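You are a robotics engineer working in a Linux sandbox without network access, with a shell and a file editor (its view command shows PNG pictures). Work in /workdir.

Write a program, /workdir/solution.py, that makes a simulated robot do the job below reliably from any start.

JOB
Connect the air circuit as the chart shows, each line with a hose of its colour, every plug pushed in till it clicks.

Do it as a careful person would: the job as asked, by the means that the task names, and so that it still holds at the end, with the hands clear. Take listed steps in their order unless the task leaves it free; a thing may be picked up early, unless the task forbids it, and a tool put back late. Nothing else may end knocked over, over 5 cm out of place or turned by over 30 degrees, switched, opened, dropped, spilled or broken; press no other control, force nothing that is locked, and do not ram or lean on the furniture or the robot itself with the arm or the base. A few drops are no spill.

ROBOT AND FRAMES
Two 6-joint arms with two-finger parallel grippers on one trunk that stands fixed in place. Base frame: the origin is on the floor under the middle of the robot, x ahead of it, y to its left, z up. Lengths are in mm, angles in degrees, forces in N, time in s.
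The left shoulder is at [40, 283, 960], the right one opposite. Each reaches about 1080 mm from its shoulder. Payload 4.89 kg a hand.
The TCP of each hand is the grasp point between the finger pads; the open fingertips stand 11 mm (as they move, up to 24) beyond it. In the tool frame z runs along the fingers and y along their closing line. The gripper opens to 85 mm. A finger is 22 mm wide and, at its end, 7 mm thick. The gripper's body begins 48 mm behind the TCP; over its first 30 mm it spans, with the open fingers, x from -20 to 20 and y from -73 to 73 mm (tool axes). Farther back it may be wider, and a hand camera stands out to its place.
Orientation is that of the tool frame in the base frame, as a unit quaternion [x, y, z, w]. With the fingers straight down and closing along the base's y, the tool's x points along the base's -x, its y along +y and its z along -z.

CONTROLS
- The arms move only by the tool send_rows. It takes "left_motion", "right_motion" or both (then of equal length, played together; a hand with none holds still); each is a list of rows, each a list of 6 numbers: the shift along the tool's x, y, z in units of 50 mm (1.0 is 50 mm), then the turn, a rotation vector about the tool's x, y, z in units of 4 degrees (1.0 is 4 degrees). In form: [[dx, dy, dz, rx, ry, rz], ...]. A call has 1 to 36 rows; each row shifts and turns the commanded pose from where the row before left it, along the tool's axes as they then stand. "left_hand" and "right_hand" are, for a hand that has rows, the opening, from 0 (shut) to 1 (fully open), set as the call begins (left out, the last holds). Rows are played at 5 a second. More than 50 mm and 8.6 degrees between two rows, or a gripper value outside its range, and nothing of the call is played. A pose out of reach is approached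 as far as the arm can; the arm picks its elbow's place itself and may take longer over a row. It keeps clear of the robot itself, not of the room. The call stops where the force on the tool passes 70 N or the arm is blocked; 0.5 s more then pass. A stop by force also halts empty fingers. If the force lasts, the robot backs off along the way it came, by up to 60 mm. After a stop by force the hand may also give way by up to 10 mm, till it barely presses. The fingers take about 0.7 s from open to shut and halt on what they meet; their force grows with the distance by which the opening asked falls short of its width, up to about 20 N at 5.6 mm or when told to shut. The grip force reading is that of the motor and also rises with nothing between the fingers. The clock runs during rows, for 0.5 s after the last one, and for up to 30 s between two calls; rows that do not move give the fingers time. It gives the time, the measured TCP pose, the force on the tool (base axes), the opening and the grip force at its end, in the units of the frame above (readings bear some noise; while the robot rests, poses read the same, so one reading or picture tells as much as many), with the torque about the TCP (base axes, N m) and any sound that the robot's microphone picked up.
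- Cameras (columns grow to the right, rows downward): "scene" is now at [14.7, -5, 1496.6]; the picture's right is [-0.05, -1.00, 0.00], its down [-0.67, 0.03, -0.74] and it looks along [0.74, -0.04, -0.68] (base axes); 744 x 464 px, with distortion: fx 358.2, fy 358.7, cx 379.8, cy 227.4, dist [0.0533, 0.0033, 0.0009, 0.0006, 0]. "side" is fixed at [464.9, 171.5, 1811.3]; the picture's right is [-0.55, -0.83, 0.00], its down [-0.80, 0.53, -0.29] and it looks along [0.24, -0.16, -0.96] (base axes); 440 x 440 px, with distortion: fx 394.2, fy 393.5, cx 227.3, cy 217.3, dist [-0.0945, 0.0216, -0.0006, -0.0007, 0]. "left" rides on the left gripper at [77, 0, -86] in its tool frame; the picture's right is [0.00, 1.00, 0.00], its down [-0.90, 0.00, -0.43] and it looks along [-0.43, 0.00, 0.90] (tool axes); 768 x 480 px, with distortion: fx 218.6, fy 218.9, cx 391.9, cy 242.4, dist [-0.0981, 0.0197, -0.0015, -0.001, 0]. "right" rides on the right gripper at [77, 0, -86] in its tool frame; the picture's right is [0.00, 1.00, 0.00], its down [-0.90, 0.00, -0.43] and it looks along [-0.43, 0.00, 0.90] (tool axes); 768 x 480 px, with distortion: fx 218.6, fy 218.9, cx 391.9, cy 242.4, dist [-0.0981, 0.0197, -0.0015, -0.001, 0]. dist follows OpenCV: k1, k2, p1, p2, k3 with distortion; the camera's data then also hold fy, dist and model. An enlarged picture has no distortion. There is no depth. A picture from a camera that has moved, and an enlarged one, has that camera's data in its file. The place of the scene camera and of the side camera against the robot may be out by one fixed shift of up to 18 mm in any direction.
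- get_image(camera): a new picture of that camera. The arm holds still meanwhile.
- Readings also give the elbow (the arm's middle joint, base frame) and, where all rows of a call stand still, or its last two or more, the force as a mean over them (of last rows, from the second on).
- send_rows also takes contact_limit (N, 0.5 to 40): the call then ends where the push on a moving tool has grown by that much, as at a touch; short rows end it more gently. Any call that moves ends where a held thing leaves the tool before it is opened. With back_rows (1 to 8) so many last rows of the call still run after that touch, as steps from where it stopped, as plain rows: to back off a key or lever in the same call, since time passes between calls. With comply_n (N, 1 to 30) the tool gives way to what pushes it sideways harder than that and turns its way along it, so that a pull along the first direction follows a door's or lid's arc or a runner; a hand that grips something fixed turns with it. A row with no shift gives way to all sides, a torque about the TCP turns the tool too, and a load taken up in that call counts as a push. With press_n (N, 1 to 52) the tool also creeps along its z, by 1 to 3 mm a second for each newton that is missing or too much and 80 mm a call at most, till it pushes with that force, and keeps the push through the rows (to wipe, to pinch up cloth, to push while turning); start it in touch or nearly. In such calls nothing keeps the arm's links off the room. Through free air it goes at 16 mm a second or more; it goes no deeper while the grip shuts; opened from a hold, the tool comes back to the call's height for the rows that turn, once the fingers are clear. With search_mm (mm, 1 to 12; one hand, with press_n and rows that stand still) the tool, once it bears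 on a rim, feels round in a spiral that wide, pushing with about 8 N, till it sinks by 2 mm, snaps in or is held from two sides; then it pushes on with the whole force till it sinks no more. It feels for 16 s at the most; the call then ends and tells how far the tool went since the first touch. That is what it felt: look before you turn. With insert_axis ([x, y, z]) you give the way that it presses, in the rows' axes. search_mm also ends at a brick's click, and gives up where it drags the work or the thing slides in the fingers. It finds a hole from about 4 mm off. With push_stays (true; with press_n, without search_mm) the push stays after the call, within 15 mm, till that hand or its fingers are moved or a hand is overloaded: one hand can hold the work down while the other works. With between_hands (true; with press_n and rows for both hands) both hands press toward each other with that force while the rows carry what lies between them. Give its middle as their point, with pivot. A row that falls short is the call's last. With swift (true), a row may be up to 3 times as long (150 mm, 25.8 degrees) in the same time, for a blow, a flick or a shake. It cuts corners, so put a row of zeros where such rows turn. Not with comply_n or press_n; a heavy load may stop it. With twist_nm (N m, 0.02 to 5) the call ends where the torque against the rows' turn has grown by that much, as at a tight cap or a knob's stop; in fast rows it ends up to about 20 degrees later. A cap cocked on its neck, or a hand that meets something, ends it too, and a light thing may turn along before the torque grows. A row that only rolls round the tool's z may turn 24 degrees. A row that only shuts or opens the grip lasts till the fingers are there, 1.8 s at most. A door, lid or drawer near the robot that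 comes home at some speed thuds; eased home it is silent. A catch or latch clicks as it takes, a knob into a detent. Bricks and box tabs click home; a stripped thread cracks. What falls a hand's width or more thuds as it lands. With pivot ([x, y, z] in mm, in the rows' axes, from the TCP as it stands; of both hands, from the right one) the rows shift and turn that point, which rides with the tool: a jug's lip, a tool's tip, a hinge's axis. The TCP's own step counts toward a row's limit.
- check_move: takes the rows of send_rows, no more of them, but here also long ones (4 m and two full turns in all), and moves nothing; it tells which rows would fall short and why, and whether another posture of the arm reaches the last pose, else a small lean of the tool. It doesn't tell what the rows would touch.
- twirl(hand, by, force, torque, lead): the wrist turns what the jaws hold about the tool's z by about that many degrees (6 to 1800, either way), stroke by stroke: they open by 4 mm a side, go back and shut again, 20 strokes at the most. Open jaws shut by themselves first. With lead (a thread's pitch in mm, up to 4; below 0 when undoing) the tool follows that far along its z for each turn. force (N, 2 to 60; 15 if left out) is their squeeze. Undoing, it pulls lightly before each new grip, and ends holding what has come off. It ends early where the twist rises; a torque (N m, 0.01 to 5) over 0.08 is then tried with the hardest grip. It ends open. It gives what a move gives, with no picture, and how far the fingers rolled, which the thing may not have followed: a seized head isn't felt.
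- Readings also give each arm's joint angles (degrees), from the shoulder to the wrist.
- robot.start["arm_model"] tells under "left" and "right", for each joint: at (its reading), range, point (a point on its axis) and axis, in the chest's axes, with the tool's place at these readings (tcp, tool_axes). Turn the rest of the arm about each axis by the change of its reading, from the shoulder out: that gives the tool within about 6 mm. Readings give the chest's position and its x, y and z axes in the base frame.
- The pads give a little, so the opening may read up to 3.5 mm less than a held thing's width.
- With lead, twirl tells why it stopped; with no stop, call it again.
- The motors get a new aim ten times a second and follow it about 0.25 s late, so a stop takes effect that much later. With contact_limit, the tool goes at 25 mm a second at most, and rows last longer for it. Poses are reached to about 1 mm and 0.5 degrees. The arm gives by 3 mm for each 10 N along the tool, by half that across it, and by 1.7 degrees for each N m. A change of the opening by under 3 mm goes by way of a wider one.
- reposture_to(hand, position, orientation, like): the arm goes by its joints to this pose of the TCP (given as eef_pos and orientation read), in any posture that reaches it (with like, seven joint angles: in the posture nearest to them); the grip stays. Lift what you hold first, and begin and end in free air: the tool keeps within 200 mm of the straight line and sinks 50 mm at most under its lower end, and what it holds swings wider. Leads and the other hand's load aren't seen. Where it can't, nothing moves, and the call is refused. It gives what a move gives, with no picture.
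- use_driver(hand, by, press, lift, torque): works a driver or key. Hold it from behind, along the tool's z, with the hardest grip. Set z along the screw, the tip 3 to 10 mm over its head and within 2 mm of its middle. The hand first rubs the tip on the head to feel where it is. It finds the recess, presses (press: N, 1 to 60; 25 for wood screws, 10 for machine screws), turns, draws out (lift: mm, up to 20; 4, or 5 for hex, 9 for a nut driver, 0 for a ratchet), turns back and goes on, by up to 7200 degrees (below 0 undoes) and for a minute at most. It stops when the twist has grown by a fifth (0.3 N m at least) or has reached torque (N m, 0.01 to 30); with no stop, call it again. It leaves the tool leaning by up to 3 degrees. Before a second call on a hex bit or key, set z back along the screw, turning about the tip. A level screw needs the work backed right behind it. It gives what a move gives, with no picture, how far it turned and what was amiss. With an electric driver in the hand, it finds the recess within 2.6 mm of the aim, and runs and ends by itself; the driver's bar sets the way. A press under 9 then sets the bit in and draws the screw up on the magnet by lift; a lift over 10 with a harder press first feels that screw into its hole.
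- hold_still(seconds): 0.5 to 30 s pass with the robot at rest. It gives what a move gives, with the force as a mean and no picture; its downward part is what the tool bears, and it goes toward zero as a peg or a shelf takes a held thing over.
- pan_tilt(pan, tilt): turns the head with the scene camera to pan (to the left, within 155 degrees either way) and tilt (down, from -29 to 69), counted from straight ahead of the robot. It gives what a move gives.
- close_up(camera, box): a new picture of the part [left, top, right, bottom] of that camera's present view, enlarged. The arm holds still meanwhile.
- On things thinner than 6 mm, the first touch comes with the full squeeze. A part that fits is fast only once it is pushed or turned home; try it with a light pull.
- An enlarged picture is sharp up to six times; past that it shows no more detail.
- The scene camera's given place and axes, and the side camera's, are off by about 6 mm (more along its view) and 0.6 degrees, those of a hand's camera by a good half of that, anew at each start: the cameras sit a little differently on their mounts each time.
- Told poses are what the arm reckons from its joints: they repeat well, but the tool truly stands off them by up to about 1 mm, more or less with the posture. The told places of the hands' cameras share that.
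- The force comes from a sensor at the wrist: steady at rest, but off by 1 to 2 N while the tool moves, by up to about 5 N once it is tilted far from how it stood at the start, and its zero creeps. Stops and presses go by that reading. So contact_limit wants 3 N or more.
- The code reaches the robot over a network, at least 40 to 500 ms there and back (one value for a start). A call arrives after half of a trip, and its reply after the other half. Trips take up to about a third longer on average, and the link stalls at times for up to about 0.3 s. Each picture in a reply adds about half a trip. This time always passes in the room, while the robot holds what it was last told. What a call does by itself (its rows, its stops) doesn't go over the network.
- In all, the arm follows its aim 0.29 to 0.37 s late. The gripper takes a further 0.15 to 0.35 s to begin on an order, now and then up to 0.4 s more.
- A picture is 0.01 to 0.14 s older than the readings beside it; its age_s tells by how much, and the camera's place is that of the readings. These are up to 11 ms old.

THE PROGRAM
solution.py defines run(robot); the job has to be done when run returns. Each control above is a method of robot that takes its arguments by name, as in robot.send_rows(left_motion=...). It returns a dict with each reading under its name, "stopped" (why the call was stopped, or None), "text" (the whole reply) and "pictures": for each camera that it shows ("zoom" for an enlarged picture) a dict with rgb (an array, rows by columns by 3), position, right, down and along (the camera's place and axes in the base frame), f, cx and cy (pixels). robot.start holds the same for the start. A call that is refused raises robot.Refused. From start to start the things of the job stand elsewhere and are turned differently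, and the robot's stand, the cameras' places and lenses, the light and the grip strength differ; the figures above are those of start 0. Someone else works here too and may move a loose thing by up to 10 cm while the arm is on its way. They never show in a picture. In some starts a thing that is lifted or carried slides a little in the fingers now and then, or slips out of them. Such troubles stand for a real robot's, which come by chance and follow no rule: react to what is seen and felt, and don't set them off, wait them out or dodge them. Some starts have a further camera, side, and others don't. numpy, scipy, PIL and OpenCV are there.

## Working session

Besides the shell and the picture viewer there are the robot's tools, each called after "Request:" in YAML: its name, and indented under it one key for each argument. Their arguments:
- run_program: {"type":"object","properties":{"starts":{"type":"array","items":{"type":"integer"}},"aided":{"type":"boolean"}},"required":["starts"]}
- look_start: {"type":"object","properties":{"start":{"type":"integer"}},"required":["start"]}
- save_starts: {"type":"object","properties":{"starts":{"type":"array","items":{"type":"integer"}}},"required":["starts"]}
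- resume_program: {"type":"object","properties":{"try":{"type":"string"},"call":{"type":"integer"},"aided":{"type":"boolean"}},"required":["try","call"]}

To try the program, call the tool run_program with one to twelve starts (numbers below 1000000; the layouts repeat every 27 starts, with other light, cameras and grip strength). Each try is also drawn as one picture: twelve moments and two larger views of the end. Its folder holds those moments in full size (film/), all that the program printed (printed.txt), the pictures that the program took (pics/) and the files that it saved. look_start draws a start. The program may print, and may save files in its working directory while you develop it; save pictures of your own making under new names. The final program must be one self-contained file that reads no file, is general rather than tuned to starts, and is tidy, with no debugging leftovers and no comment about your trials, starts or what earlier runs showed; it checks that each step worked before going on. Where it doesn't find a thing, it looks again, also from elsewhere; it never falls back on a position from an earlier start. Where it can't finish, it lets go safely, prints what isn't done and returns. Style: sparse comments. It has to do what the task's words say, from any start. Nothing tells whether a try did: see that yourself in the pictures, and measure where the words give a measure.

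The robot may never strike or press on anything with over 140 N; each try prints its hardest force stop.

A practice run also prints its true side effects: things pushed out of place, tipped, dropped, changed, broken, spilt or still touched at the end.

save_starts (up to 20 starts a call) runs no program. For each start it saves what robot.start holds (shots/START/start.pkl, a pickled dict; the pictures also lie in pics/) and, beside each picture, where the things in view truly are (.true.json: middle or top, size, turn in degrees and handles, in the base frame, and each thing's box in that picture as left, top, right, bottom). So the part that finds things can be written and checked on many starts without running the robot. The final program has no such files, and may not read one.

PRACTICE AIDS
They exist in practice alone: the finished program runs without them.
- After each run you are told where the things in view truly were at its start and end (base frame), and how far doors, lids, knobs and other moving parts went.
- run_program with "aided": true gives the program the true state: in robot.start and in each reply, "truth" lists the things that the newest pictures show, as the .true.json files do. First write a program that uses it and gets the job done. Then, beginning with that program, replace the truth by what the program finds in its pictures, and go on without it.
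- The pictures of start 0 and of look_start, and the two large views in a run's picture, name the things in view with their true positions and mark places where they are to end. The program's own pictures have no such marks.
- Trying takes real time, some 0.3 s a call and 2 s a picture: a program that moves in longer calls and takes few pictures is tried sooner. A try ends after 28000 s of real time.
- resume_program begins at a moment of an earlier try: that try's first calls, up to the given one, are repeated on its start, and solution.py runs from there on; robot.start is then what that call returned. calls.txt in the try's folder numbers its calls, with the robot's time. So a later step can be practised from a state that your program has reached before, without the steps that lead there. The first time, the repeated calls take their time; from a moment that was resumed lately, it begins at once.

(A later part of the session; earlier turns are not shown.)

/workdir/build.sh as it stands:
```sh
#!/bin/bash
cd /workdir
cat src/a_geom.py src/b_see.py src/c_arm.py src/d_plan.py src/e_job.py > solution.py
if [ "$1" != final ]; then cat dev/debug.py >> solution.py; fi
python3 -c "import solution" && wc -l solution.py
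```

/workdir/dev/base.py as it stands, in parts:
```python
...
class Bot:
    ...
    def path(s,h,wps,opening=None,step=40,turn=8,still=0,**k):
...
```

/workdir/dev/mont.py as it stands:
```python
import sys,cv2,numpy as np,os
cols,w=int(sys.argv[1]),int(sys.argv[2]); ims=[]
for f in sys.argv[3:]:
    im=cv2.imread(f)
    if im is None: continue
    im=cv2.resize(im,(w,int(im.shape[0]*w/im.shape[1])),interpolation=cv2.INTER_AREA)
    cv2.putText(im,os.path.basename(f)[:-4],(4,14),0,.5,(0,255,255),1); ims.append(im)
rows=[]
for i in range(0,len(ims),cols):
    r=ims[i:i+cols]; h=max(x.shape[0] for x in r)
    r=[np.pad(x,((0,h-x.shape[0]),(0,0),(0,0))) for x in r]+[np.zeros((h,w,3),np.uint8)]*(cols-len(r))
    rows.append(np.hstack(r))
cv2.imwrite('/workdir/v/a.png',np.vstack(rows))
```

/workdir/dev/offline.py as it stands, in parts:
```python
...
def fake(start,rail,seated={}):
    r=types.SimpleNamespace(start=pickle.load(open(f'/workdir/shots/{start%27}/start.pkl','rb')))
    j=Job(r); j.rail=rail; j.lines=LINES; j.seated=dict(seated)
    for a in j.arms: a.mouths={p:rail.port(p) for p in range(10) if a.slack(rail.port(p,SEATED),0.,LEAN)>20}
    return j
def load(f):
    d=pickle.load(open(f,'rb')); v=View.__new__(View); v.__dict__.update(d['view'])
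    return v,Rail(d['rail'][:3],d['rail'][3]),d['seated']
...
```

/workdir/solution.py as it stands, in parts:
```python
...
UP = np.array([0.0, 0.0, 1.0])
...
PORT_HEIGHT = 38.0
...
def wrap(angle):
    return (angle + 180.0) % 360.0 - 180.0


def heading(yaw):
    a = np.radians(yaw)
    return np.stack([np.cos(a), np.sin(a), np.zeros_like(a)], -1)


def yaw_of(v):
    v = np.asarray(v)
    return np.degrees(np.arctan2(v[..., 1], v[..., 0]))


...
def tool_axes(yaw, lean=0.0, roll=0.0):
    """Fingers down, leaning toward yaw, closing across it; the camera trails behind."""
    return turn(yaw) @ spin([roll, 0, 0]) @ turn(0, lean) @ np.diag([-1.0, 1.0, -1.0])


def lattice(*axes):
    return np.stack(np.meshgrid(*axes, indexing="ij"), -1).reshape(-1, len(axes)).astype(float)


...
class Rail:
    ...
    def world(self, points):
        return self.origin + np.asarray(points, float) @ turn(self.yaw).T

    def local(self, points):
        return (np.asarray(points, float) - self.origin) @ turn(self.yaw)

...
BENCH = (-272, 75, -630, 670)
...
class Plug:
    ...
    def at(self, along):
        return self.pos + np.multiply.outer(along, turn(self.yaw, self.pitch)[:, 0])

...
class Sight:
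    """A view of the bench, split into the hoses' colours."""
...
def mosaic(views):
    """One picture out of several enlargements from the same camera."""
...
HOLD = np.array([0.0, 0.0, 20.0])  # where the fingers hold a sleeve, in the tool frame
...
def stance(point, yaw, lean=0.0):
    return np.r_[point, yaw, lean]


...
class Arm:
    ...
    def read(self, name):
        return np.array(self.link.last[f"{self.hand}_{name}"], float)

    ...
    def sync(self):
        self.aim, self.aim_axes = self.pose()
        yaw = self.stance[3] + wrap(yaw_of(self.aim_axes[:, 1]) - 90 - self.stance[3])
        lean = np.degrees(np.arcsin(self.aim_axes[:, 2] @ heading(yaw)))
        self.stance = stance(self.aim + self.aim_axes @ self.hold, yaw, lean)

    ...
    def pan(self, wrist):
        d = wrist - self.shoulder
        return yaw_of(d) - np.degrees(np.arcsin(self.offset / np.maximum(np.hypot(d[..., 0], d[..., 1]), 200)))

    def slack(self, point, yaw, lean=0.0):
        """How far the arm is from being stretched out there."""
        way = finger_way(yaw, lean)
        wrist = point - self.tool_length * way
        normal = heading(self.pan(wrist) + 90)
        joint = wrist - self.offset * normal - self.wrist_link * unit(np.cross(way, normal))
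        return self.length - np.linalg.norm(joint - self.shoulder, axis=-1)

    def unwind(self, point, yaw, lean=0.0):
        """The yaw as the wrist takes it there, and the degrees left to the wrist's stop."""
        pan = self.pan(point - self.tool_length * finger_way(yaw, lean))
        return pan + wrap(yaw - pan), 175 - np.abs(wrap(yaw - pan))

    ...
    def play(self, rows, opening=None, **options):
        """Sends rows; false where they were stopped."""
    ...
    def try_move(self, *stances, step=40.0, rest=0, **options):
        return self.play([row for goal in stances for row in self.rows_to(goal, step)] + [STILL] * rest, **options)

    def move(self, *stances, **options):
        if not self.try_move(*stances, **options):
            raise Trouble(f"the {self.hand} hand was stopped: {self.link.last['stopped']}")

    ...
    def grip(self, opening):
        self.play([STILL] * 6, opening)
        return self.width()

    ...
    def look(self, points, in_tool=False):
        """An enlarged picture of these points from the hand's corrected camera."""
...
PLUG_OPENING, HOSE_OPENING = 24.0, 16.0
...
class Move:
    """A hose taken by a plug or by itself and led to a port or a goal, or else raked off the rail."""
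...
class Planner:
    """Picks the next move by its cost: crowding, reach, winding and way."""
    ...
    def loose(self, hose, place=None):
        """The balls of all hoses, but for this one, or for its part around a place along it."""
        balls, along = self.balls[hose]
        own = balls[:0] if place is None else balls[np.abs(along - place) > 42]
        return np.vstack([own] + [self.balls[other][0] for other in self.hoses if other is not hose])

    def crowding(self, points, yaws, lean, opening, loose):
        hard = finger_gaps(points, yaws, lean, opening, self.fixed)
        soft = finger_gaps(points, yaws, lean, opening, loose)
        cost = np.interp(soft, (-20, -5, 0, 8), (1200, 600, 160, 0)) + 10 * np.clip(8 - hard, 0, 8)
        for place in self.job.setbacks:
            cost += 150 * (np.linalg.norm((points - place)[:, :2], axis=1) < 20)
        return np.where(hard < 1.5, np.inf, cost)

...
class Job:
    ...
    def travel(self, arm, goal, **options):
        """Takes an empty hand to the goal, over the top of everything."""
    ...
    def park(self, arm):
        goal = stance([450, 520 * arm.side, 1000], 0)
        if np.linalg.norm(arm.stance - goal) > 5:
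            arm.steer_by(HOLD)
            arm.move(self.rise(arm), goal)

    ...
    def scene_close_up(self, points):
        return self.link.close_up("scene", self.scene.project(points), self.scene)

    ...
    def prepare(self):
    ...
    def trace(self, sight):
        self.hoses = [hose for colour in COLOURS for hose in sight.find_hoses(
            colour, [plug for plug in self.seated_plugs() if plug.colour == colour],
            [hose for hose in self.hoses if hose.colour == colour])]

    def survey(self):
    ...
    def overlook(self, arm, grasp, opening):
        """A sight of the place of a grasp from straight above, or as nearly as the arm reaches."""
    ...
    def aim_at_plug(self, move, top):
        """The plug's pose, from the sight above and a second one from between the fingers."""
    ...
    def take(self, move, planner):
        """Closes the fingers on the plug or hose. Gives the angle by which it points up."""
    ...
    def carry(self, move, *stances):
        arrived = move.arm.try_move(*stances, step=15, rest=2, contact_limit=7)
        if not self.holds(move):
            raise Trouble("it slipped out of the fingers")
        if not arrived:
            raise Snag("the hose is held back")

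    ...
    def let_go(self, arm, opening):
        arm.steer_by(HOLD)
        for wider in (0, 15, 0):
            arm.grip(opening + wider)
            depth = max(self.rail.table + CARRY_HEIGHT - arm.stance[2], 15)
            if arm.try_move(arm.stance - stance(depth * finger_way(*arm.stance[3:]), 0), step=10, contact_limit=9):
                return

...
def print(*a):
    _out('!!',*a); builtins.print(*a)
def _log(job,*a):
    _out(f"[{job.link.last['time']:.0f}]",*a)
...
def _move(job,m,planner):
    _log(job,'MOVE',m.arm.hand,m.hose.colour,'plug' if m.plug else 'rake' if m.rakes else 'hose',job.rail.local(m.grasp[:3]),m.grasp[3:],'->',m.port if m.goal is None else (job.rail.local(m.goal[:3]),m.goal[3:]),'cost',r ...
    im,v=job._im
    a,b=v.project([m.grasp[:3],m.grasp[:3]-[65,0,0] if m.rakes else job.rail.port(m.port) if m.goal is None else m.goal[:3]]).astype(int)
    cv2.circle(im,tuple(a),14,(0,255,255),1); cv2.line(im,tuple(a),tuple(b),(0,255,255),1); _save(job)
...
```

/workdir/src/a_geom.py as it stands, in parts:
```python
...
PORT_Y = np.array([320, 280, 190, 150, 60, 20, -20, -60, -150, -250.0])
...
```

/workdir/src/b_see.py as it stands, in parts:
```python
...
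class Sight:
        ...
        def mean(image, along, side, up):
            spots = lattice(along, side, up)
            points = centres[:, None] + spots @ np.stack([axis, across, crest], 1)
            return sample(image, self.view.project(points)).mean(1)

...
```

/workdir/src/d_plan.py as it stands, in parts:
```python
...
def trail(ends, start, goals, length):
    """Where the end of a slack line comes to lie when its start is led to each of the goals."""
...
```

View /workdir/v/b.png

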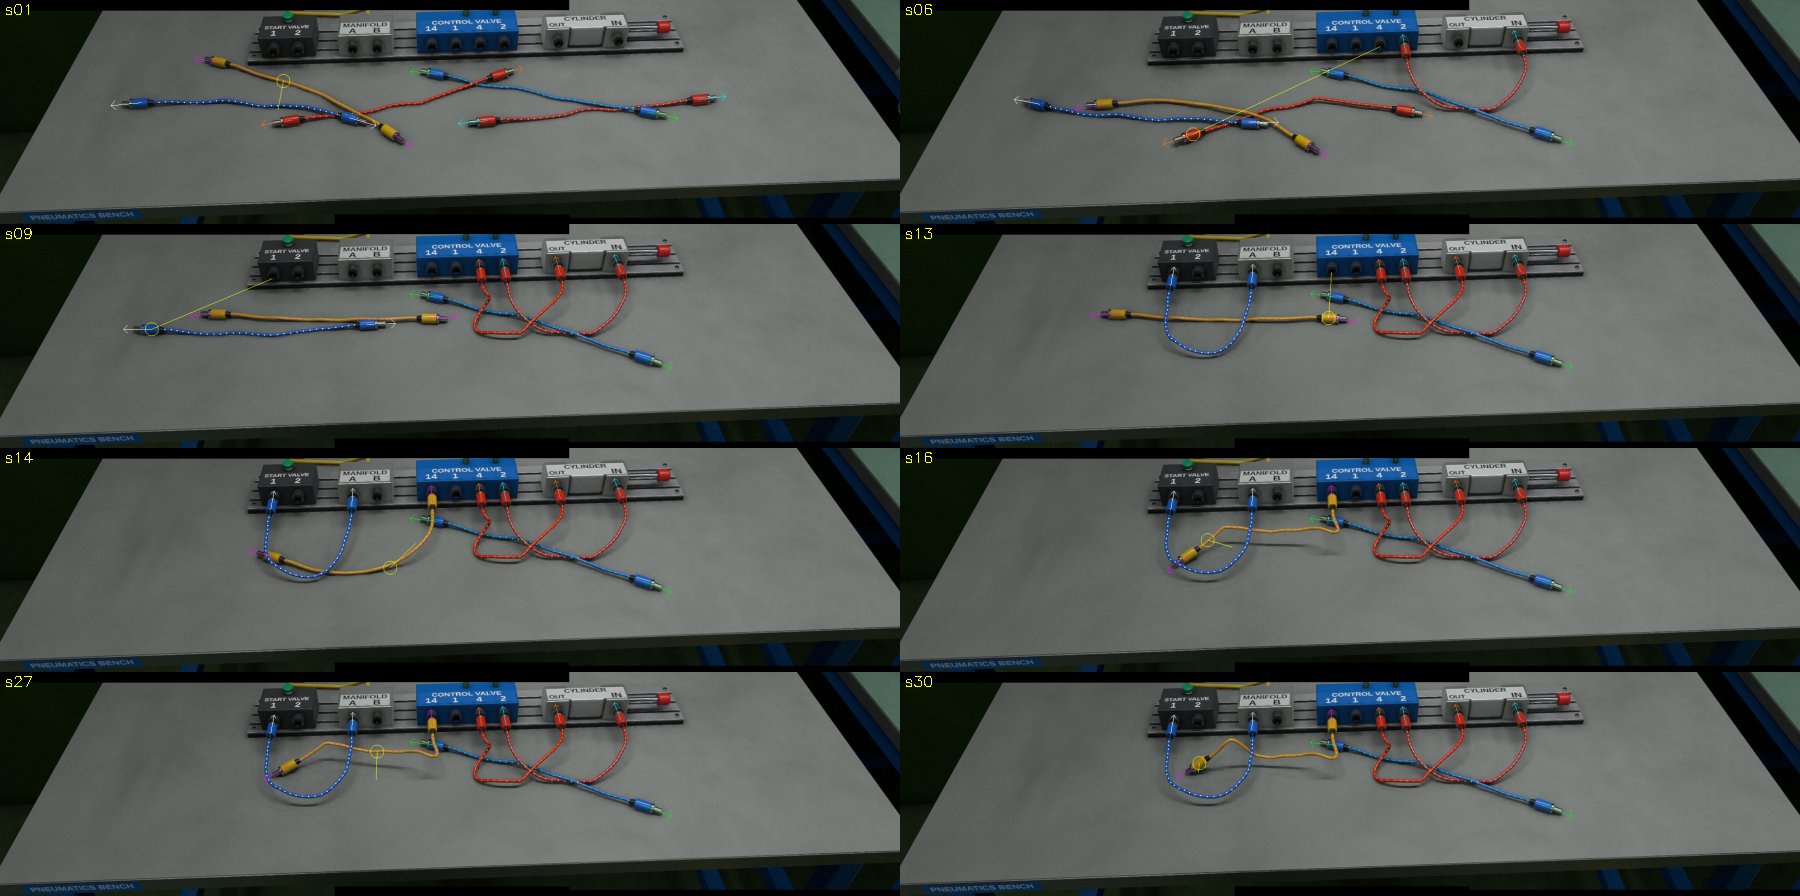

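View /workdir/v/a.png

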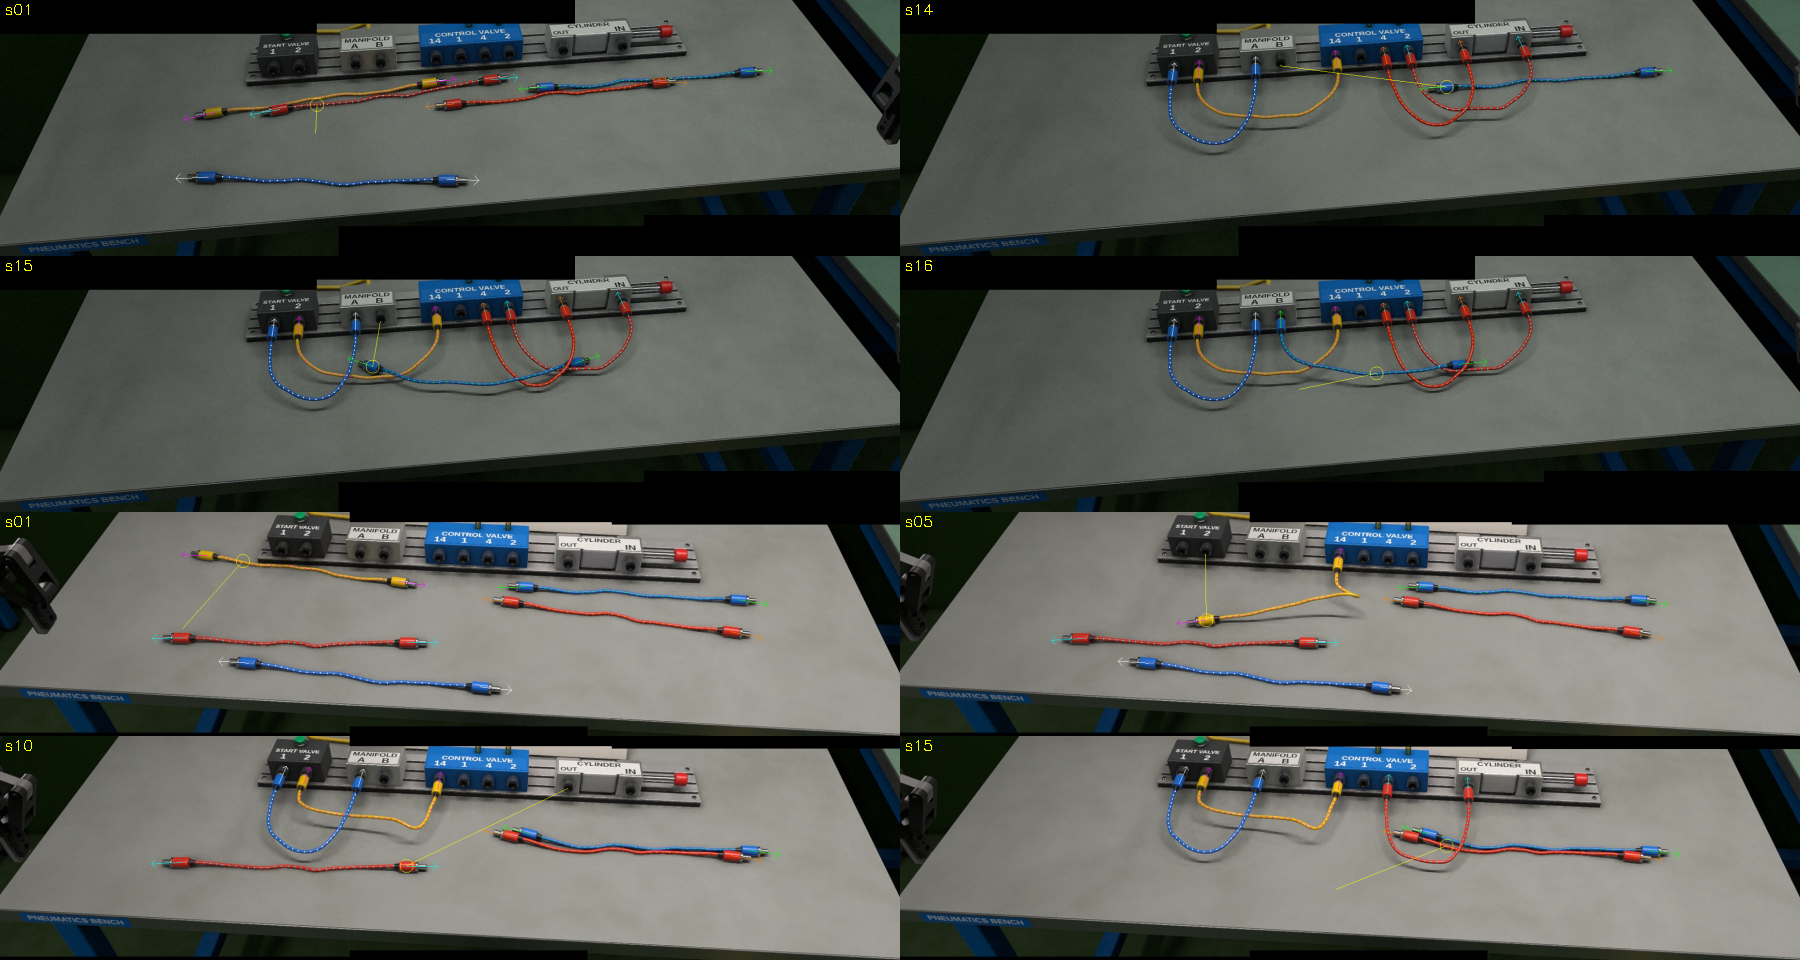

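```bash
cd /workdir; cat > dev/exp1.py <<'EOF'


def top_sight(job, arm, height=520):
    point = job.rail.world([-120, 20, height - PORT_HEIGHT]) + tool_axes(0.) @ (HOLD - arm.lens.pos)
    while arm.slack(point, 0.) < 20:
        point -= 10 * heading(arm.pan(point))
    job.travel(arm, stance(point, 0), rest=3)
    strips = np.linspace(BENCH[2], BENCH[3], 4)
    view = mosaic([arm.look(job.rail.world(lattice([BENCH[0] - 10, 60], [a, b], [-PORT_HEIGHT, 10]))) for a, b in zip(strips, strips[1:])])
    _log(job, 'top', job.rail.local(view.pos))
    return Sight(view, job.rail)

def both(job):
    job.survey()
    a=[(h.colour[0],[job.rail.local(e.pos)[:2].round() for e in h.ends]) for h in job.hoses]
    job.trace(top_sight(job, job.arms[0]))
    _log(job,'scene',a); _log(job,'top  ',[(h.colour[0],[job.rail.local(e.pos)[:2].round() for e in h.ends]) for h in job.hoses])
    job.park(job.arms[0])

def snap(job,name):
    v=job.scene_close_up(job.seen_rail.world(lattice([-280,0],[-560,600],[-38,150])))
    cv2.imwrite(name+'.png',v.rgb[:,:,::-1])

def run(robot):
    job = Job(robot)
    job.prepare()
    both(job)
    done=[]
    for n,lift in enumerate((70,110,150)):
        P=Planner(job,job.hoses); best=None
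        for h in job.hoses:
            for i in range(24,38):
                point=np.r_[h.line[i,:2],job.rail.table+5]; yaw=yaw_of(h.line[i+3]-h.line[i-3])
                c=P.crowding(point[None],yaw[None],0,HOSE_OPENING,P.loose(h,5.*i+20))[0]+abs(i-30)+100*h.covered+500*any(np.linalg.norm(point-d)<80 for d in done)
                if best is None or c<best[0]: best=(c,h,point,yaw)
        c,h,point,yaw=best
        side=1 if point[1]>0 else -1
        arm=job.arms[0 if side>0 else 1]
        yaw=(wrap(yaw*2+180*side*0)/2); yaw=yaw if yaw*side<0 else yaw-180*side
        goal=stance(job.rail.world([[-215,400*side,-31],[-120,470*side,-31],[-220,0,-31]][n]),[-90*side,-130*side,-90*side][n])
        m=Move(0,arm,h,None,stance(point,yaw),goal=goal); _move(job,m,P)
        try:
            job.take(m,P)
            up=arm.stance+stance(UP*lift,0)
            job.carry(m,up); snap(job,f'lift{n}a')
            job.carry(m,goal+stance(UP*lift,0)); snap(job,f'lift{n}b')
            arm.try_move(goal,step=8,contact_limit=6)
        except Trouble as e: print(e)
        job.let_go(arm,m.opening); job.park(arm); done.append(goal[:3])
        both(job)
    for n,force in enumerate((3,6)):
        P=Planner(job,job.hoses)
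        plugs=sorted([(abs(job.rail.local(e.at(70))-[-140,0,0])@[3,.5,0],k,e,h) for k,(e,h) in enumerate((e,h) for h in job.hoses for e in h.ends)])
        _,_,e,h=plugs[0]
        arm=job.arms[0 if e.pos[1]>0 else 1]
        m=Move(0,arm,h,e,stance(e.pos,arm.unwind(e.pos,e.yaw)[0]),goal=stance(e.at(70),e.yaw)); _move(job,m,P)
        try:
            top=job.overlook(arm,m.grasp,24)
            job.check_room=lambda *a:None
            g,_=job.aim_at_plug(m,top)
            arm.grip(0)
            arm.move(g+stance(UP*16,0),step=10,rest=2)
            r=arm.try_move(g+stance(UP*5,0),step=1,rest=1,contact_limit=force)
            _log(job,'touch',r,arm.stance-g,arm.read('force'))
            arm.play([[0]*6]+[[-.2,0,0,0,0,0]]*7,press_n=force); arm.sync()
            _log(job,'slid',arm.stance-g,arm.read('force'))
        except Trouble as e: print(e)
        job.let_go(arm,0); job.park(arm)
        both(job)
EOF
./build.sh; cat dev/exp1.py >> solution.py; python3 -c "import solution"
```

```text
1563 solution.py
```

Request:
run_program:
  starts: [20,6]

```text
start 20: the program crashed; ended at 171 s after 73 calls; force stops 0; side effects: none; picture: runs/013_start20/film.png
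truly, at the start (base frame, mm): air hose middle [828.0, -173.0, 744.0]; hose plug middle [830.0, 1.0, 747.0], turned -1.0 degrees; hose plug middle [823.0, -346.0, 747.0], turned 179.0 degrees; air hose middle [627.0, 225.0, 744.0]; hose plug middle [639.0, 398.0, 747.0], turned -4.0 degrees; hose plug middle [617.0, 52.0, 747.0], turned 176.0 degrees; air hose middle [851.0, 370.0, 744.0]; hose plug middle [872.0, 543.0, 747.0], turned -8.0 degrees; hose plug middle [827.0, 199.0, 747.0], turned 172.0 degrees; air hose middle [686.0, 338.0, 744.0]; hose plug middle [681.0, 512.0, 747.0], turned 2.0 degrees; hose plug middle [695.0, 165.0, 747.0], turned -178.0 degrees; air hose middle [774.0, -149.0, 744.0]; hose plug middle [794.0, 23.0, 747.0], turned -7.0 degrees; hose plug middle [750.0, -321.0, 747.0], turned 173.0 degrees
truly, at the end (base frame, mm): air hose middle [828.0, -173.0, 744.0]; hose plug middle [830.0, 1.0, 747.0], turned -1.0 degrees; hose plug middle [823.0, -346.0, 747.0], turned 179.0 degrees; air hose middle [640.0, 479.0, 746.0]; hose plug middle [681.0, 647.0, 747.0], turned 161.0 degrees; hose plug middle [620.0, 307.0, 747.0], turned -4.0 degrees; air hose middle [851.0, 370.0, 744.0]; hose plug middle [872.0, 543.0, 747.0], turned -8.0 degrees; hose plug middle [827.0, 199.0, 747.0], turned 172.0 degrees; air hose middle [720.0, 532.0, 758.0]; hose plug middle [711.0, 519.0, 747.0], turned 142.0 degrees; hose plug middle [640.0, 408.0, 747.0], turned -32.0 degrees; air hose middle [774.0, -149.0, 744.0]; hose plug middle [794.0, 23.0, 747.0], turned -7.0 degrees; hose plug middle [750.0, -321.0, 747.0], turned 173.0 degrees
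Traceback (most recent call last):
  File "solution.py", line 1596, in run
    point=np.r_[h.line[i,:2],job.rail.table+5]; yaw=yaw_of(h.line[i+3]-h.line[i-3])
                ~~~~~~^^^^^^
IndexError: index 24 is out of bounds for axis 0 with size 20

start 6: the program ran to its end; ended at 291 s after 115 calls; force stops 0; side effects: none; picture: runs/013_start6/film.png
truly, at the start (base frame, mm): air hose middle [856.0, -403.0, 744.0]; hose plug middle [853.0, -229.0, 747.0], turned 0.0 degrees; hose plug middle [855.0, -576.0, 747.0], turned -179.0 degrees; air hose middle [692.0, 110.0, 744.0]; hose plug middle [716.0, 282.0, 747.0], turned -7.0 degrees; hose plug middle [672.0, -62.0, 747.0], turned 173.0 degrees; air hose middle [869.0, 122.0, 744.0]; hose plug middle [850.0, 295.0, 747.0], turned 7.0 degrees; hose plug middle [885.0, -50.0, 747.0], turned -174.0 degrees; air hose middle [865.0, 22.0, 744.0]; hose plug middle [846.0, 194.0, 747.0], turned 9.0 degrees; hose plug middle [882.0, -151.0, 747.0], turned -175.0 degrees; air hose middle [838.0, -250.0, 744.0]; hose plug middle [829.0, -77.0, 747.0], turned 3.0 degrees; hose plug middle [845.0, -424.0, 747.0], turned -178.0 degrees
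truly, at the end (base frame, mm): air hose middle [856.0, -403.0, 744.0]; hose plug middle [853.0, -229.0, 747.0], turned 0.0 degrees; hose plug middle [855.0, -576.0, 747.0], turned -179.0 degrees; air hose middle [692.0, 280.0, 746.0]; hose plug middle [750.0, 441.0, 747.0], turned 151.0 degrees; hose plug middle [666.0, 109.0, 747.0], turned -7.0 degrees; air hose middle [869.0, 122.0, 744.0]; hose plug middle [850.0, 295.0, 747.0], turned 7.0 degrees; hose plug middle [885.0, -50.0, 747.0], turned -174.0 degrees; air hose middle [865.0, 22.0, 744.0]; hose plug middle [846.0, 194.0, 747.0], turned 9.0 degrees; hose plug middle [882.0, -151.0, 747.0], turned -175.0 degrees; air hose middle [837.0, -246.0, 744.0]; hose plug middle [829.0, -73.0, 747.0], turned 2.0 degrees; hose plug middle [845.0, -420.0, 747.0], turned -177.0 degrees
another hose is in the fingers' way
another hose is in the fingers' way
```

```bash
cd /workdir; for s in 20 6; do cut -c1-420 runs/013_start$s/log.txt | sed 's/array//g; s/ \+/ /g' | grep -v survey | tail -n +2| head -34; done; cd runs/013_start20; python3 ../../dev/mont.py 2 900 s01.png s02.png lift0a.png lift0b.png s04.png lift1a.png lift1b.png s06.png ../013_start6/lift0b.png ../013_start6/s04.png
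```

```text
[51] top [-178.1 34.4 483. ]
[51] scene [('b', [([-214., 315.]), ([-238., -23.])]), ('b', [([-23., -84.]), ([ -34., -421.])]), ('y', [([ 24., 463.]), ([-25., 126.])]), ('r', [([-170., 430.]), ([-158., 91.])]), ('r', [([-61., -61.]), ([-107., -396.])])]
[51] top [('b', [([-214., 312.]), ([-237., -25.])]), ('b', [([-23., -86.]), ([ -31., -423.])]), ('y', [([-26., 123.]), ([ 18., 456.])]), ('r', [([-159., 89.]), ([-172., 426.])]), ('r', [([-60., -63.]), ([-104., -398.])])]
[57] MOVE left blue hose [-229.3 145.4 -33. ] [-102.5 0. ] -> (([-215., 400., -31.]), ([-90., 0.])) cost 0
[62] aim hose [-1. 0.2 0. 0. 0. ]
[107] top [-177.3 36.4 482.2]
[107] scene [('b', [([-233., 234.]), ([-171., 567.])]), ('b', [([-24., -84.]), ([ -34., -421.])]), ('y', [([ 24., 463.]), ([-23., 126.])]), ('r', [([-168., 432.]), ([-159., 93.])]), ('r', [([-61., -61.]), ([-107., -396.])])]
[107] top [('b', [([-233., 232.]), ([-173., 560.])]), ('b', [([-24., -86.]), ([ -31., -423.])]), ('y', [([ 18., 455.]), ([-27., 123.])]), ('r', [([-159., 90.]), ([-170., 427.])]), ('r', [([-61., -64.]), ([-104., -398.])])]
[113] MOVE left red hose [-166. 259.5 -33. ] [-95.4 0. ] -> (([-120., 470., -31.]), ([-130., 0.])) cost 0
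[117] aim hose [-2. 0.2 0. 0. 0. ]
 send_rows stopped in row 14 (left hand): the force on the tool changed by as much as was asked; the [] [[0.2, 0.5, 1.6]]
[165] top [-181.1 33.8 480. ]
[165] scene [('b', [([-233., 234.]), ([-171., 567.])]), ('b', [([-24., -84.]), ([ -34., -421.])]), ('y', [([ 24., 463.]), ([-23., 126.])]), ('r', [([-60., -61.]), ([-107., -396.])]), ('r', [([-210., 334.]), ([-135., 447.])])]
[165] top [('b', [([-233., 232.]), ([-173., 560.])]), ('b', [([-24., -86.]), ([ -31., -424.])]), ('y', [([-26., 123.]), ([ 18., 456.])]), ('r', [([-61., -63.]), ([-104., -399.])]), ('r', [([-210., 331.]), ([-139., 441.])])]
[61] top [-292.4 99.9 481.2]
[61] scene [('b', [([-229., 66.]), ([-182., 400.])]), ('b', [([ -49., -114.]), ([ -52., -450.])]), ('y', [([-14., 75.]), ([-44., 412.])]), ('r', [([-19., -26.]), ([-50., 311.])]), ('r', [([ -61., -298.]), ([-71., 39.])])]
[61] top [('b', [([-232., 62.]), ([-189., 397.])]), ('b', [([ -51., -116.]), ([ -49., -453.])]), ('y', [([-21., 73.]), ([-54., 409.])]), ('r', [([-75., 37.]), ([ -60., -300.])]), ('r', [([-22., -28.]), ([-58., 309.])])]
[69] MOVE left blue hose [-214.7 230. -33. ] [-106.3 0. ] -> (([-215., 400., -31.]), ([-90., 0.])) cost 0
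[75] aim hose [ 0.5 -0.1 0. 0. 0. ]
[121] top [-293.6 99.6 481.9]
[121] scene [('b', [([-146., 560.]), ([-232., 238.])]), ('b', [([ -53., -450.]), ([ -49., -114.])]), ('y', [([-14., 74.]), ([-44., 412.])]), ('r', [([-19., -26.]), ([-50., 311.])]), ('r', [([ -61., -298.]), ([-72., 39.])])]
[121] top [('b', [([-157., 556.]), ([-238., 234.])]), ('b', [([ -51., -116.]), ([ -50., -452.])]), ('y', [([-20., 74.]), ([-54., 409.])]), ('r', [([ -60., -300.]), ([-75., 37.])]), ('r', [([-23., -28.]), ([-58., 309.])])]
[128] MOVE right red hose [-41.9 108.9 -33. ] [94.9 0. ] -> (([-120., -470., -31.]), ([130., 0.])) cost 0
[135] aim hose [2.5 0.2 0. 3. 0. ]
!! another hose is in the fingers' way
[154] top [-293.8 99.4 481.6]
[154] scene [('b', [([-146., 559.]), ([-232., 238.])]), ('b', [([ -49., -114.]), ([ -53., -450.])]), ('y', [([-14., 74.]), ([-43., 412.])]), ('r', [([-19., -26.]), ([-50., 311.])]), ('r', [([ -61., -298.]), ([-71., 39.])])]
[154] top [('b', [([-157., 556.]), ([-238., 234.])]), ('b', [([ -50., -452.]), ([ -51., -116.])]), ('y', [([-19., 74.]), ([-54., 410.])]), ('r', [([-23., -28.]), ([-58., 309.])]), ('r', [([ -60., -300.]), ([-76., 37.])])]
[162] MOVE right red hose [-42. 109.2 -33. ] [94.7 0. ] -> (([-220., -0., -31.]), ([90., 0.])) cost 0
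[167] aim hose [2.5 0.2 0. 3. 0. ]
!! another hose is in the fingers' way
[185] top [-293.1 99.1 482.2]
[185] scene [('b', [([-146., 559.]), ([-232., 237.])]), ('b', [([ -49., -114.]), ([ -53., -450.])]), ('y', [([-14., 74.]), ([-44., 411.])]), ('r', [([-19., -26.]), ([-50., 311.])]), ('r', [([ -61., -298.]), ([-71., 39.])])]
[185] top [('b', [([-157., 555.]), ([-238., 234.])]), ('b', [([ -50., -452.]), ([ -51., -116.])]), ('y', [([-20., 74.]), ([-54., 409.])]), ('r', [([-23., -28.]), ([-58., 309.])]), ('r', [([ -61., -300.]), ([-75., 37.])])]
[193] MOVE right red plug [-75.3 37.3 -31. ] [94.4 0. ] -> (([-80.8, 107. , -31. ]), ([94.4, 0. ])) cost 0
[202] aim [ 2.3 2.2 0.1 -2.3 0. ] z 7.1 pitch 1.7
 send_rows stopped in row 9 (right hand): the force on the tool changed by as much as was asked; the [] [[-0.1, 0.7, 0.8]]
[211] touch False [ 0.5 0. 10.6 -0.2 0.2] [-0.1 0.7 0.8]
[214] slid [-2.7 70. 6.9 -0.2 0. ] [-0.6 0.3 0.2]
[232] top [-294.9 99.1 481.6]
[232] scene [('b', [([-146., 559.]), ([-233., 237.])]), ('b', [([ -53., -450.]), ([ -49., -114.])]), ('y', [([-14., 74.]), ([-44., 412.])]), ('r', [([-19., -26.]), ([-50., 311.])]), ('r', [([ -62., -297.]), ([-71., 40.])])]
[232] top [('b', [([-157., 555.]), ([-238., 234.])]), ('b', [([ -51., -116.]), ([ -50., -452.])]), ('y', [([-19., 74.]), ([-54., 409.])]), ('r', [([ -60., -299.]), ([-75., 38.])]), ('r', [([-23., -28.]), ([-58., 309.])])]
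[240] MOVE right red plug [-75.3 37.7 -31. ] [94.4 0. ] -> (([-80.8, 107.4, -31. ]), ([94.4, 0. ])) cost 0
[252] aim [ 1.9 2.3 0.1 -3.2 0. ] z 7.1 pitch 1.3
 send_rows stopped in row 11 (right hand): the force on the tool changed by as much as was asked; the [] [[0.1, -0.4, 1.1]]
[261] touch False [ 0. 0.1 10.4 -0.1 0.2] [ 0.1 -0.4 1.1]
[264] slid [-1.3 70. 3.7 -0.1 0. ] [0.4 0.2 0.5]
[283] top [-294.9 99.5 481.1]
```

View /workdir/v/a.png

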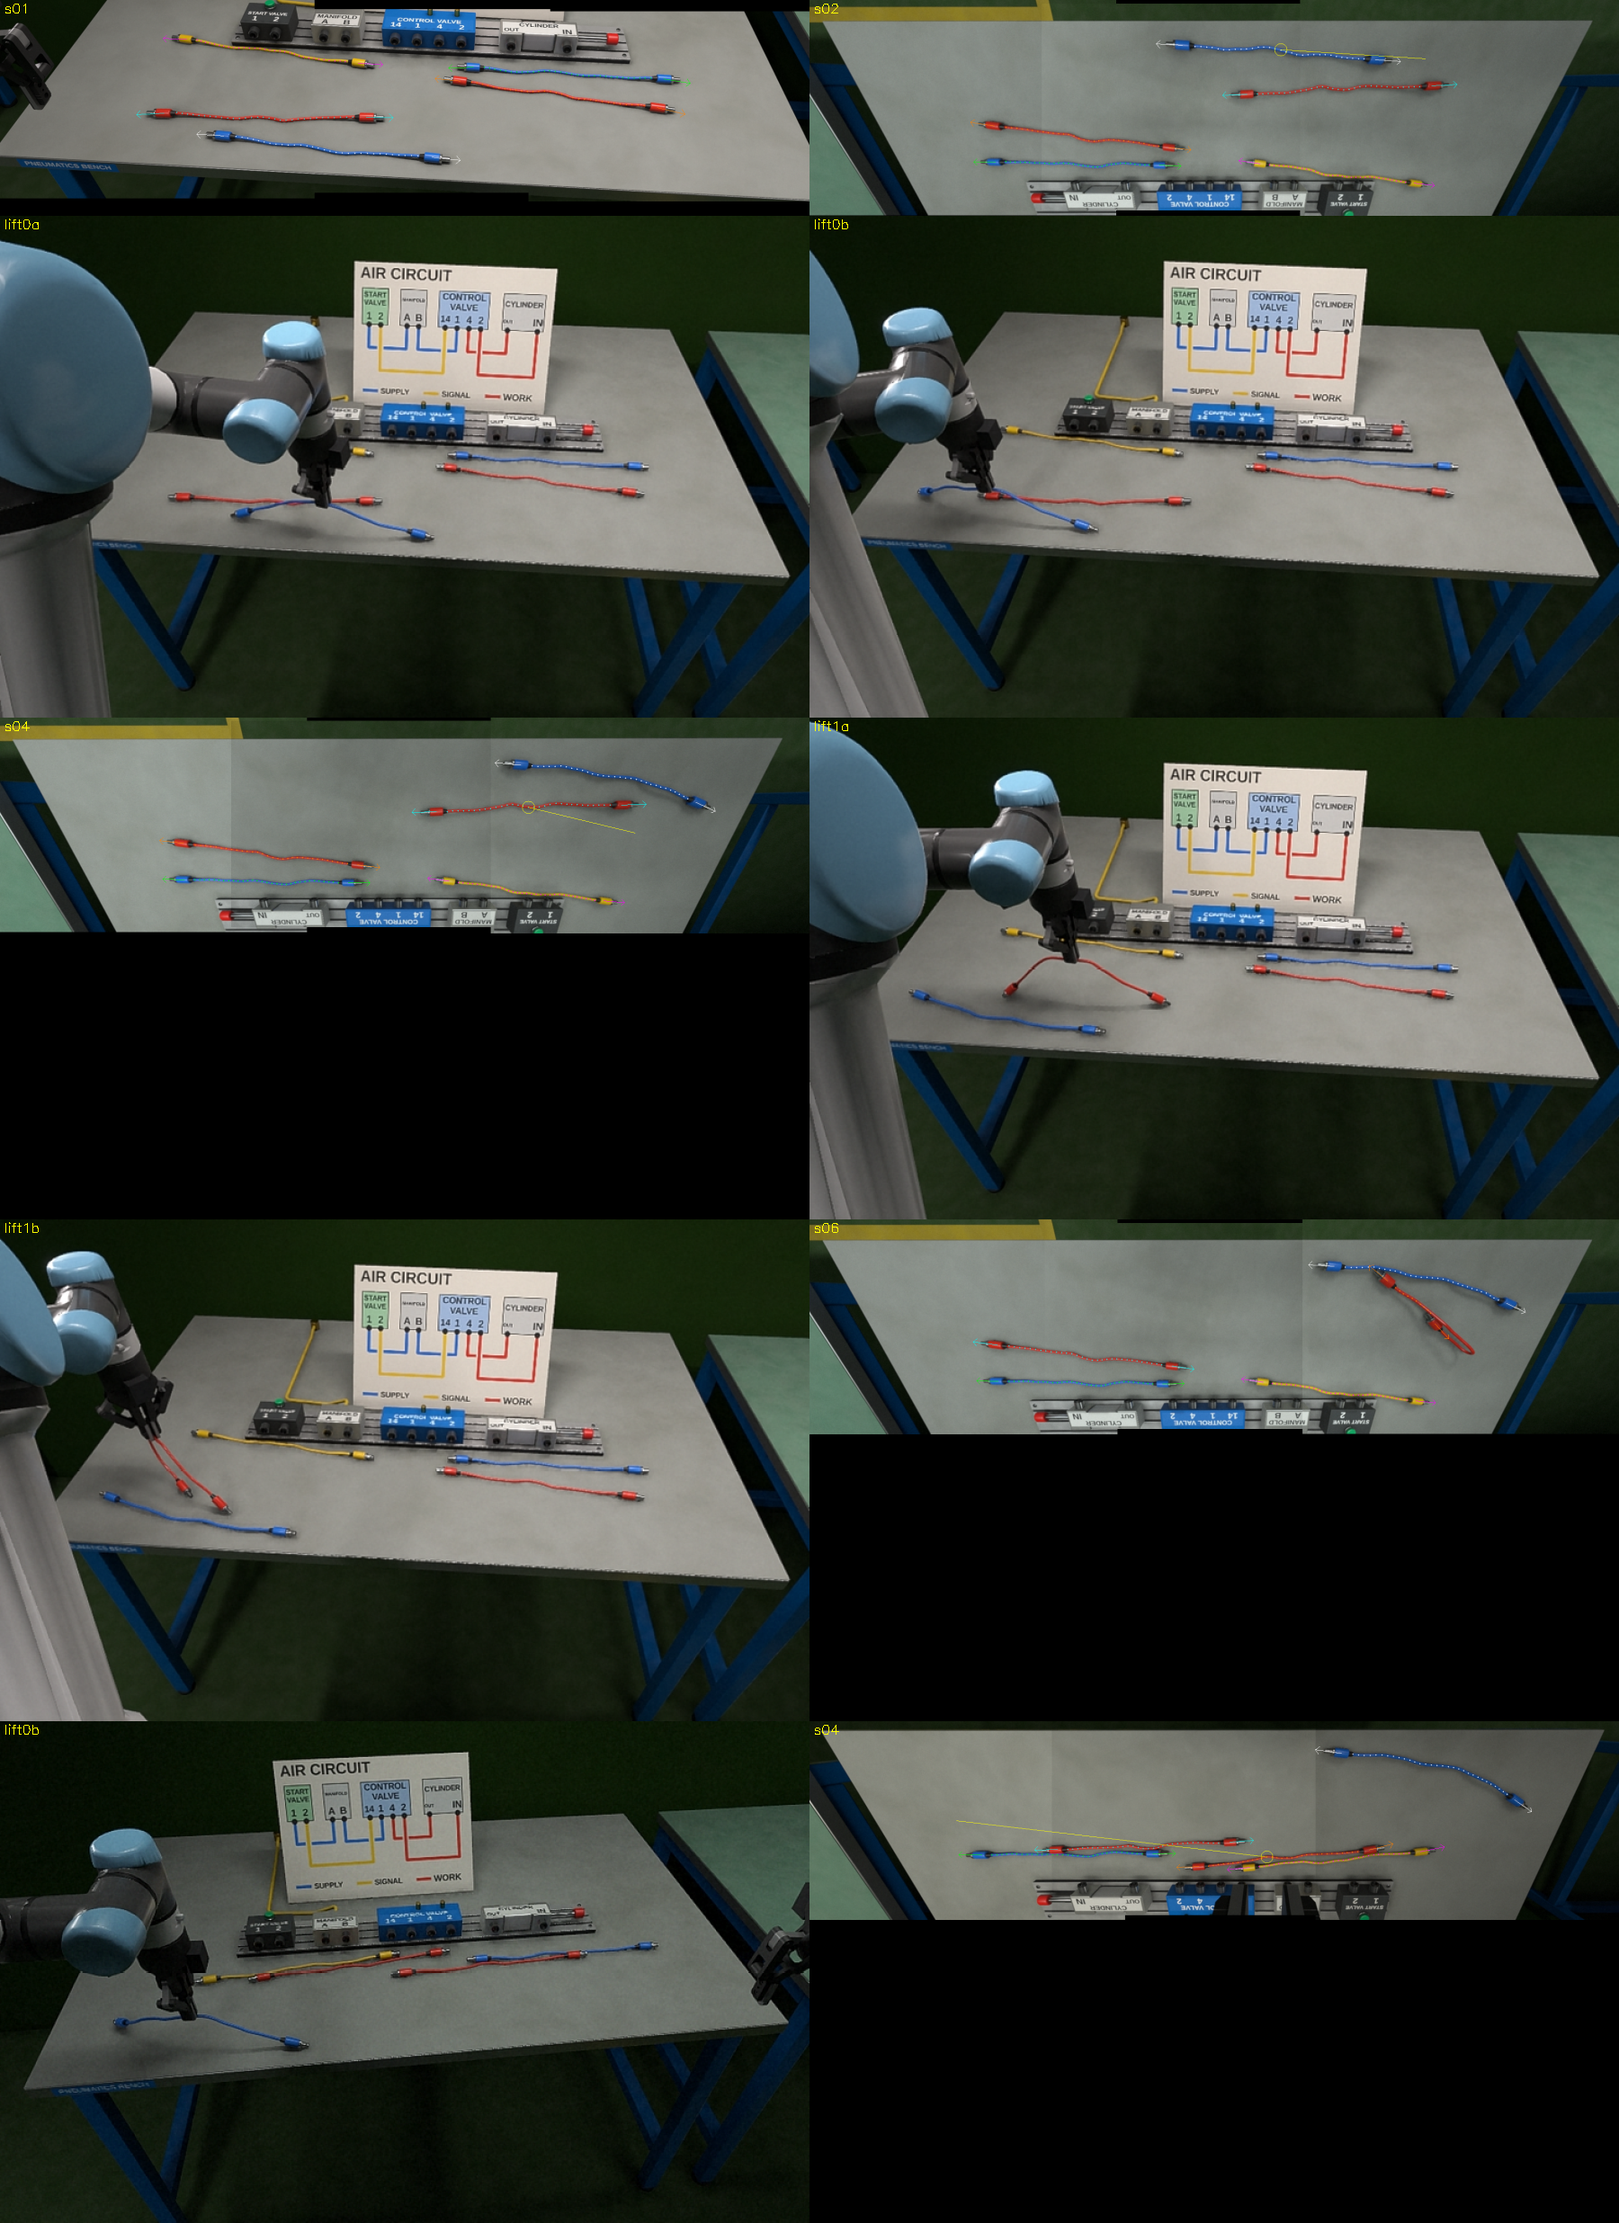

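```bash
cd /workdir; cat > dev/calib.py <<'EOF'
import sys,re,glob; sys.path.insert(0,'/workdir')
from dev.offline import *
from multiprocessing import Pool
def hoses(f,start):
    v,rail,seated=load(f); j=fake(start,rail,seated); j.trace(Sight(v,rail)); return j
def one(d):
    out=[]; start=int(d.split('start')[1])
    L=open(d+'/log.txt').read().split('] survey ')[1:]
    for k,b in enumerate(L[:-1]):
        if '!!' in b or 'MOVE' not in b: continue
        n=int(b.split()[0]); m=[l for l in b.splitlines() if 'MOVE' in l][0]
        w=m.split(); col,kind=w[3],w[4]
        nums=[float(x) for x in re.findall(r'-?\d+\.?\d*',m.split(kind,1)[1])]
        try: a=hoses(f'{d}/s{n:02d}.pkl',start); c=hoses(f'{d}/s{n+1:02d}.pkl',start)
        except Exception as e: continue
        pk=lambda j:[(h.colour,[(j.rail.local(e.pos),e.yaw,e.port) for e in h.ends],j.rail.local(h.line)) for h in j.hoses]
        out.append((d,n,col,kind,nums,pk(a),pk(c)))
    return out
if __name__=='__main__':
    ds=[d for d in glob.glob('runs/01[12]_*')+glob.glob('runs/009_*') if glob.glob(d+'/log.txt')]
    r=sum(Pool(8).map(one,ds),[]); pickle.dump(r,open('dev/moves.pkl','wb')); print(len(r))
EOF
nproc; export OMP_NUM_THREADS=1; time python3 dev/calib.py
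cat > dev/calib2.py <<'EOF'
import sys; sys.path.insert(0,'/workdir')
from dev.offline import *
R=pickle.load(open('dev/moves.pkl','rb')); S=[]
for d,n,col,kind,nums,A,B in R:
    g=np.array(nums[:3])
    h=min((h for h in A if h[0]==col),key=lambda h:np.linalg.norm(h[2][:,:2]-g[:2],axis=1).min())
    if len(h[1])<2: continue
    if kind=='plug' and len(nums)==7 and all(e[2] is None for e in h[1]):
        port=int(nums[5]); t=max(h[1],key=lambda e:np.linalg.norm(e[0]-g))
        h2=[x for x in B if any(e[2]==port for e in x[1]) and len(x[1])==2]
        if not h2: continue
        t2=[e for e in h2[0][1] if e[2] is None]
        if t2: S.append((g,t[0],port,t2[0][0],t2[0][1],t[1],d,n))
def tr(g,t,port,L1,L2):
    gate=np.array([-90,PORT_Y[port],0.]); m=np.array([-15,PORT_Y[port],0.])
    t=trail(t,g,gate[None],L1); return trail(t,gate,m[None],L2)[0]
for L1,L2 in ((325,325),(310,310),(290,300),(280,290),(270,300),(260,280),(280,310)):
    E=np.array([(tr(g,t,p,L1,L2)-t2)[:2]*(1,np.sign(t2[1]-PORT_Y[p])) for g,t,p,t2,*_ in S]); print(L1,L2,len(E),E.mean(0),E.std(0))
for g,t,p,t2,y2,y1,d,n in S[:24]:
    o=[0,PORT_Y[p]]; q=tr(g,t,p,290,300)
    print(d[5:],n,(g[:2]-o).round(),(t[:2]-o).round(),'pred',(q[:2]-o).round(),'got',(t2[:2]-o).round(),'yaw',round(y1),round(y2),'chord',round(yaw_of(t2-[-15,PORT_Y[p],0])))
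EOF
python3 dev/calib2.py
```

```text
2
119
325 325 36 [27.1 23.2] [26.7 40. ]
310 310 36 [27.   8.4] [27.  39.6]
290 300 36 [25.6 -7.5] [27.1 42. ]
280 290 36 [ 25.7 -17.7] [27.6 41.8]
270 300 36 [ 23.4 -23.4] [27.2 44.6]
260 280 36 [ 24.3 -34.8] [28.1 43.5]
280 310 36 [ 23.5 -13.4] [26.7 44.7]
012_start10 2 [-45.  62.] [ -88. -272.] pred [ -82. -225.] got [ -98. -256.] yaw -93 -71 chord -108
012_start10 4 [-145.  167.] [ -98. -167.] pred [-105. -120.] got [ -93. -217.] yaw -88 -49 chord -110
012_start10 8 [-103.   -5.] [ -37. -334.] pred [ -46. -287.] got [ -50. -266.] yaw -68 -59 chord -98
012_start10 12 [-176.  283.] [-224.  618.] pred [-152.  267.] got [-223.  230.] yaw 107 111 chord 132
012_start6 3 [-71.  99.] [ -61. -238.] pred [ -62. -191.] got [ -68. -250.] yaw -93 -60 chord -102
012_start6 7 [-90. 136.] [-132.  465.] pred [-112.  284.] got [-163.  264.] yaw 112 95 chord 119
012_start6 9 [-108.  132.] [ -14. -192.] pred [ -27. -147.] got [ -11. -207.] yaw -81 -35 chord -89
012_start6 12 [-182.   80.] [-229. -254.] pred [-222. -207.] got [-221. -225.] yaw -101 -112 chord -132
012_start6 15 [-71.  16.] [-102. -298.] pred [-100. -272.] got [-102. -272.] yaw -74 -90 chord -108
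012_start26 1 [-144.  -11.] [-31. 303.] pred [-46. 262.] got [-80. 250.] yaw 85 55 chord 105
012_start26 3 [-68.  31.] [-74. 368.] pred [-74. 290.] got [-116.  265.] yaw 102 84 chord 111
012_start26 5 [-231.   57.] [-203. -278.] pred [-206. -231.] got [-206. -236.] yaw -84 -107 chord -129
012_start26 7 [-146.  198.] [-144.  536.] pred [-126.  279.] got [-190.  247.] yaw 98 105 chord 125
012_start26 10 [ -76. -619.] [-149. -356.] pred [-133. -276.] got [-163. -262.] yaw 69 -93 chord -119
012_start20 2 [-58. 126.] [-138.  441.] pred [-110.  285.] got [-160.  262.] yaw 87 96 chord 119
012_start20 7 [-214.   -5.] [-238. -343.] pred [-204. -233.] got [-229. -228.] yaw -95 -113 chord -133
012_start20 10 [-158.  242.] [-171.  581.] pred [-136.  275.] got [-207.  241.] yaw 97 111 chord 129
012_start9 3 [-106.   67.] [-96. 406.] pred [-97. 289.] got [-140.  266.] yaw 97 92 chord 115
012_start9 5 [-184.  -51.] [-239.  285.] pred [-219.  220.] got [-230.  230.] yaw 106 120 chord 133
012_start9 9 [   3. -166.] [-81. 142.] pred [-73. 113.] got [-91. 146.] yaw 73 82 chord 118
012_start9 11 [-113.  141.] [-85. 477.] pred [-93. 290.] got [-150.  263.] yaw 98 94 chord 117
012_start0 2 [-139.   41.] [-112. -296.] pred [-116. -248.] got [-120. -268.] yaw -86 -75 chord -111
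012_start0 6 [-150.  294.] [-118.  -26.] pred [-121.    5.] got [-112.  -47.] yaw -109 -89 chord -154
012_start0 9 [-74. 181.] [ -83. -154.] pred [ -82. -109.] got [ -93. -197.] yaw -91 -54 chord -112
real	3m7.144s
user	6m2.376s
sys	0m3.322s
```

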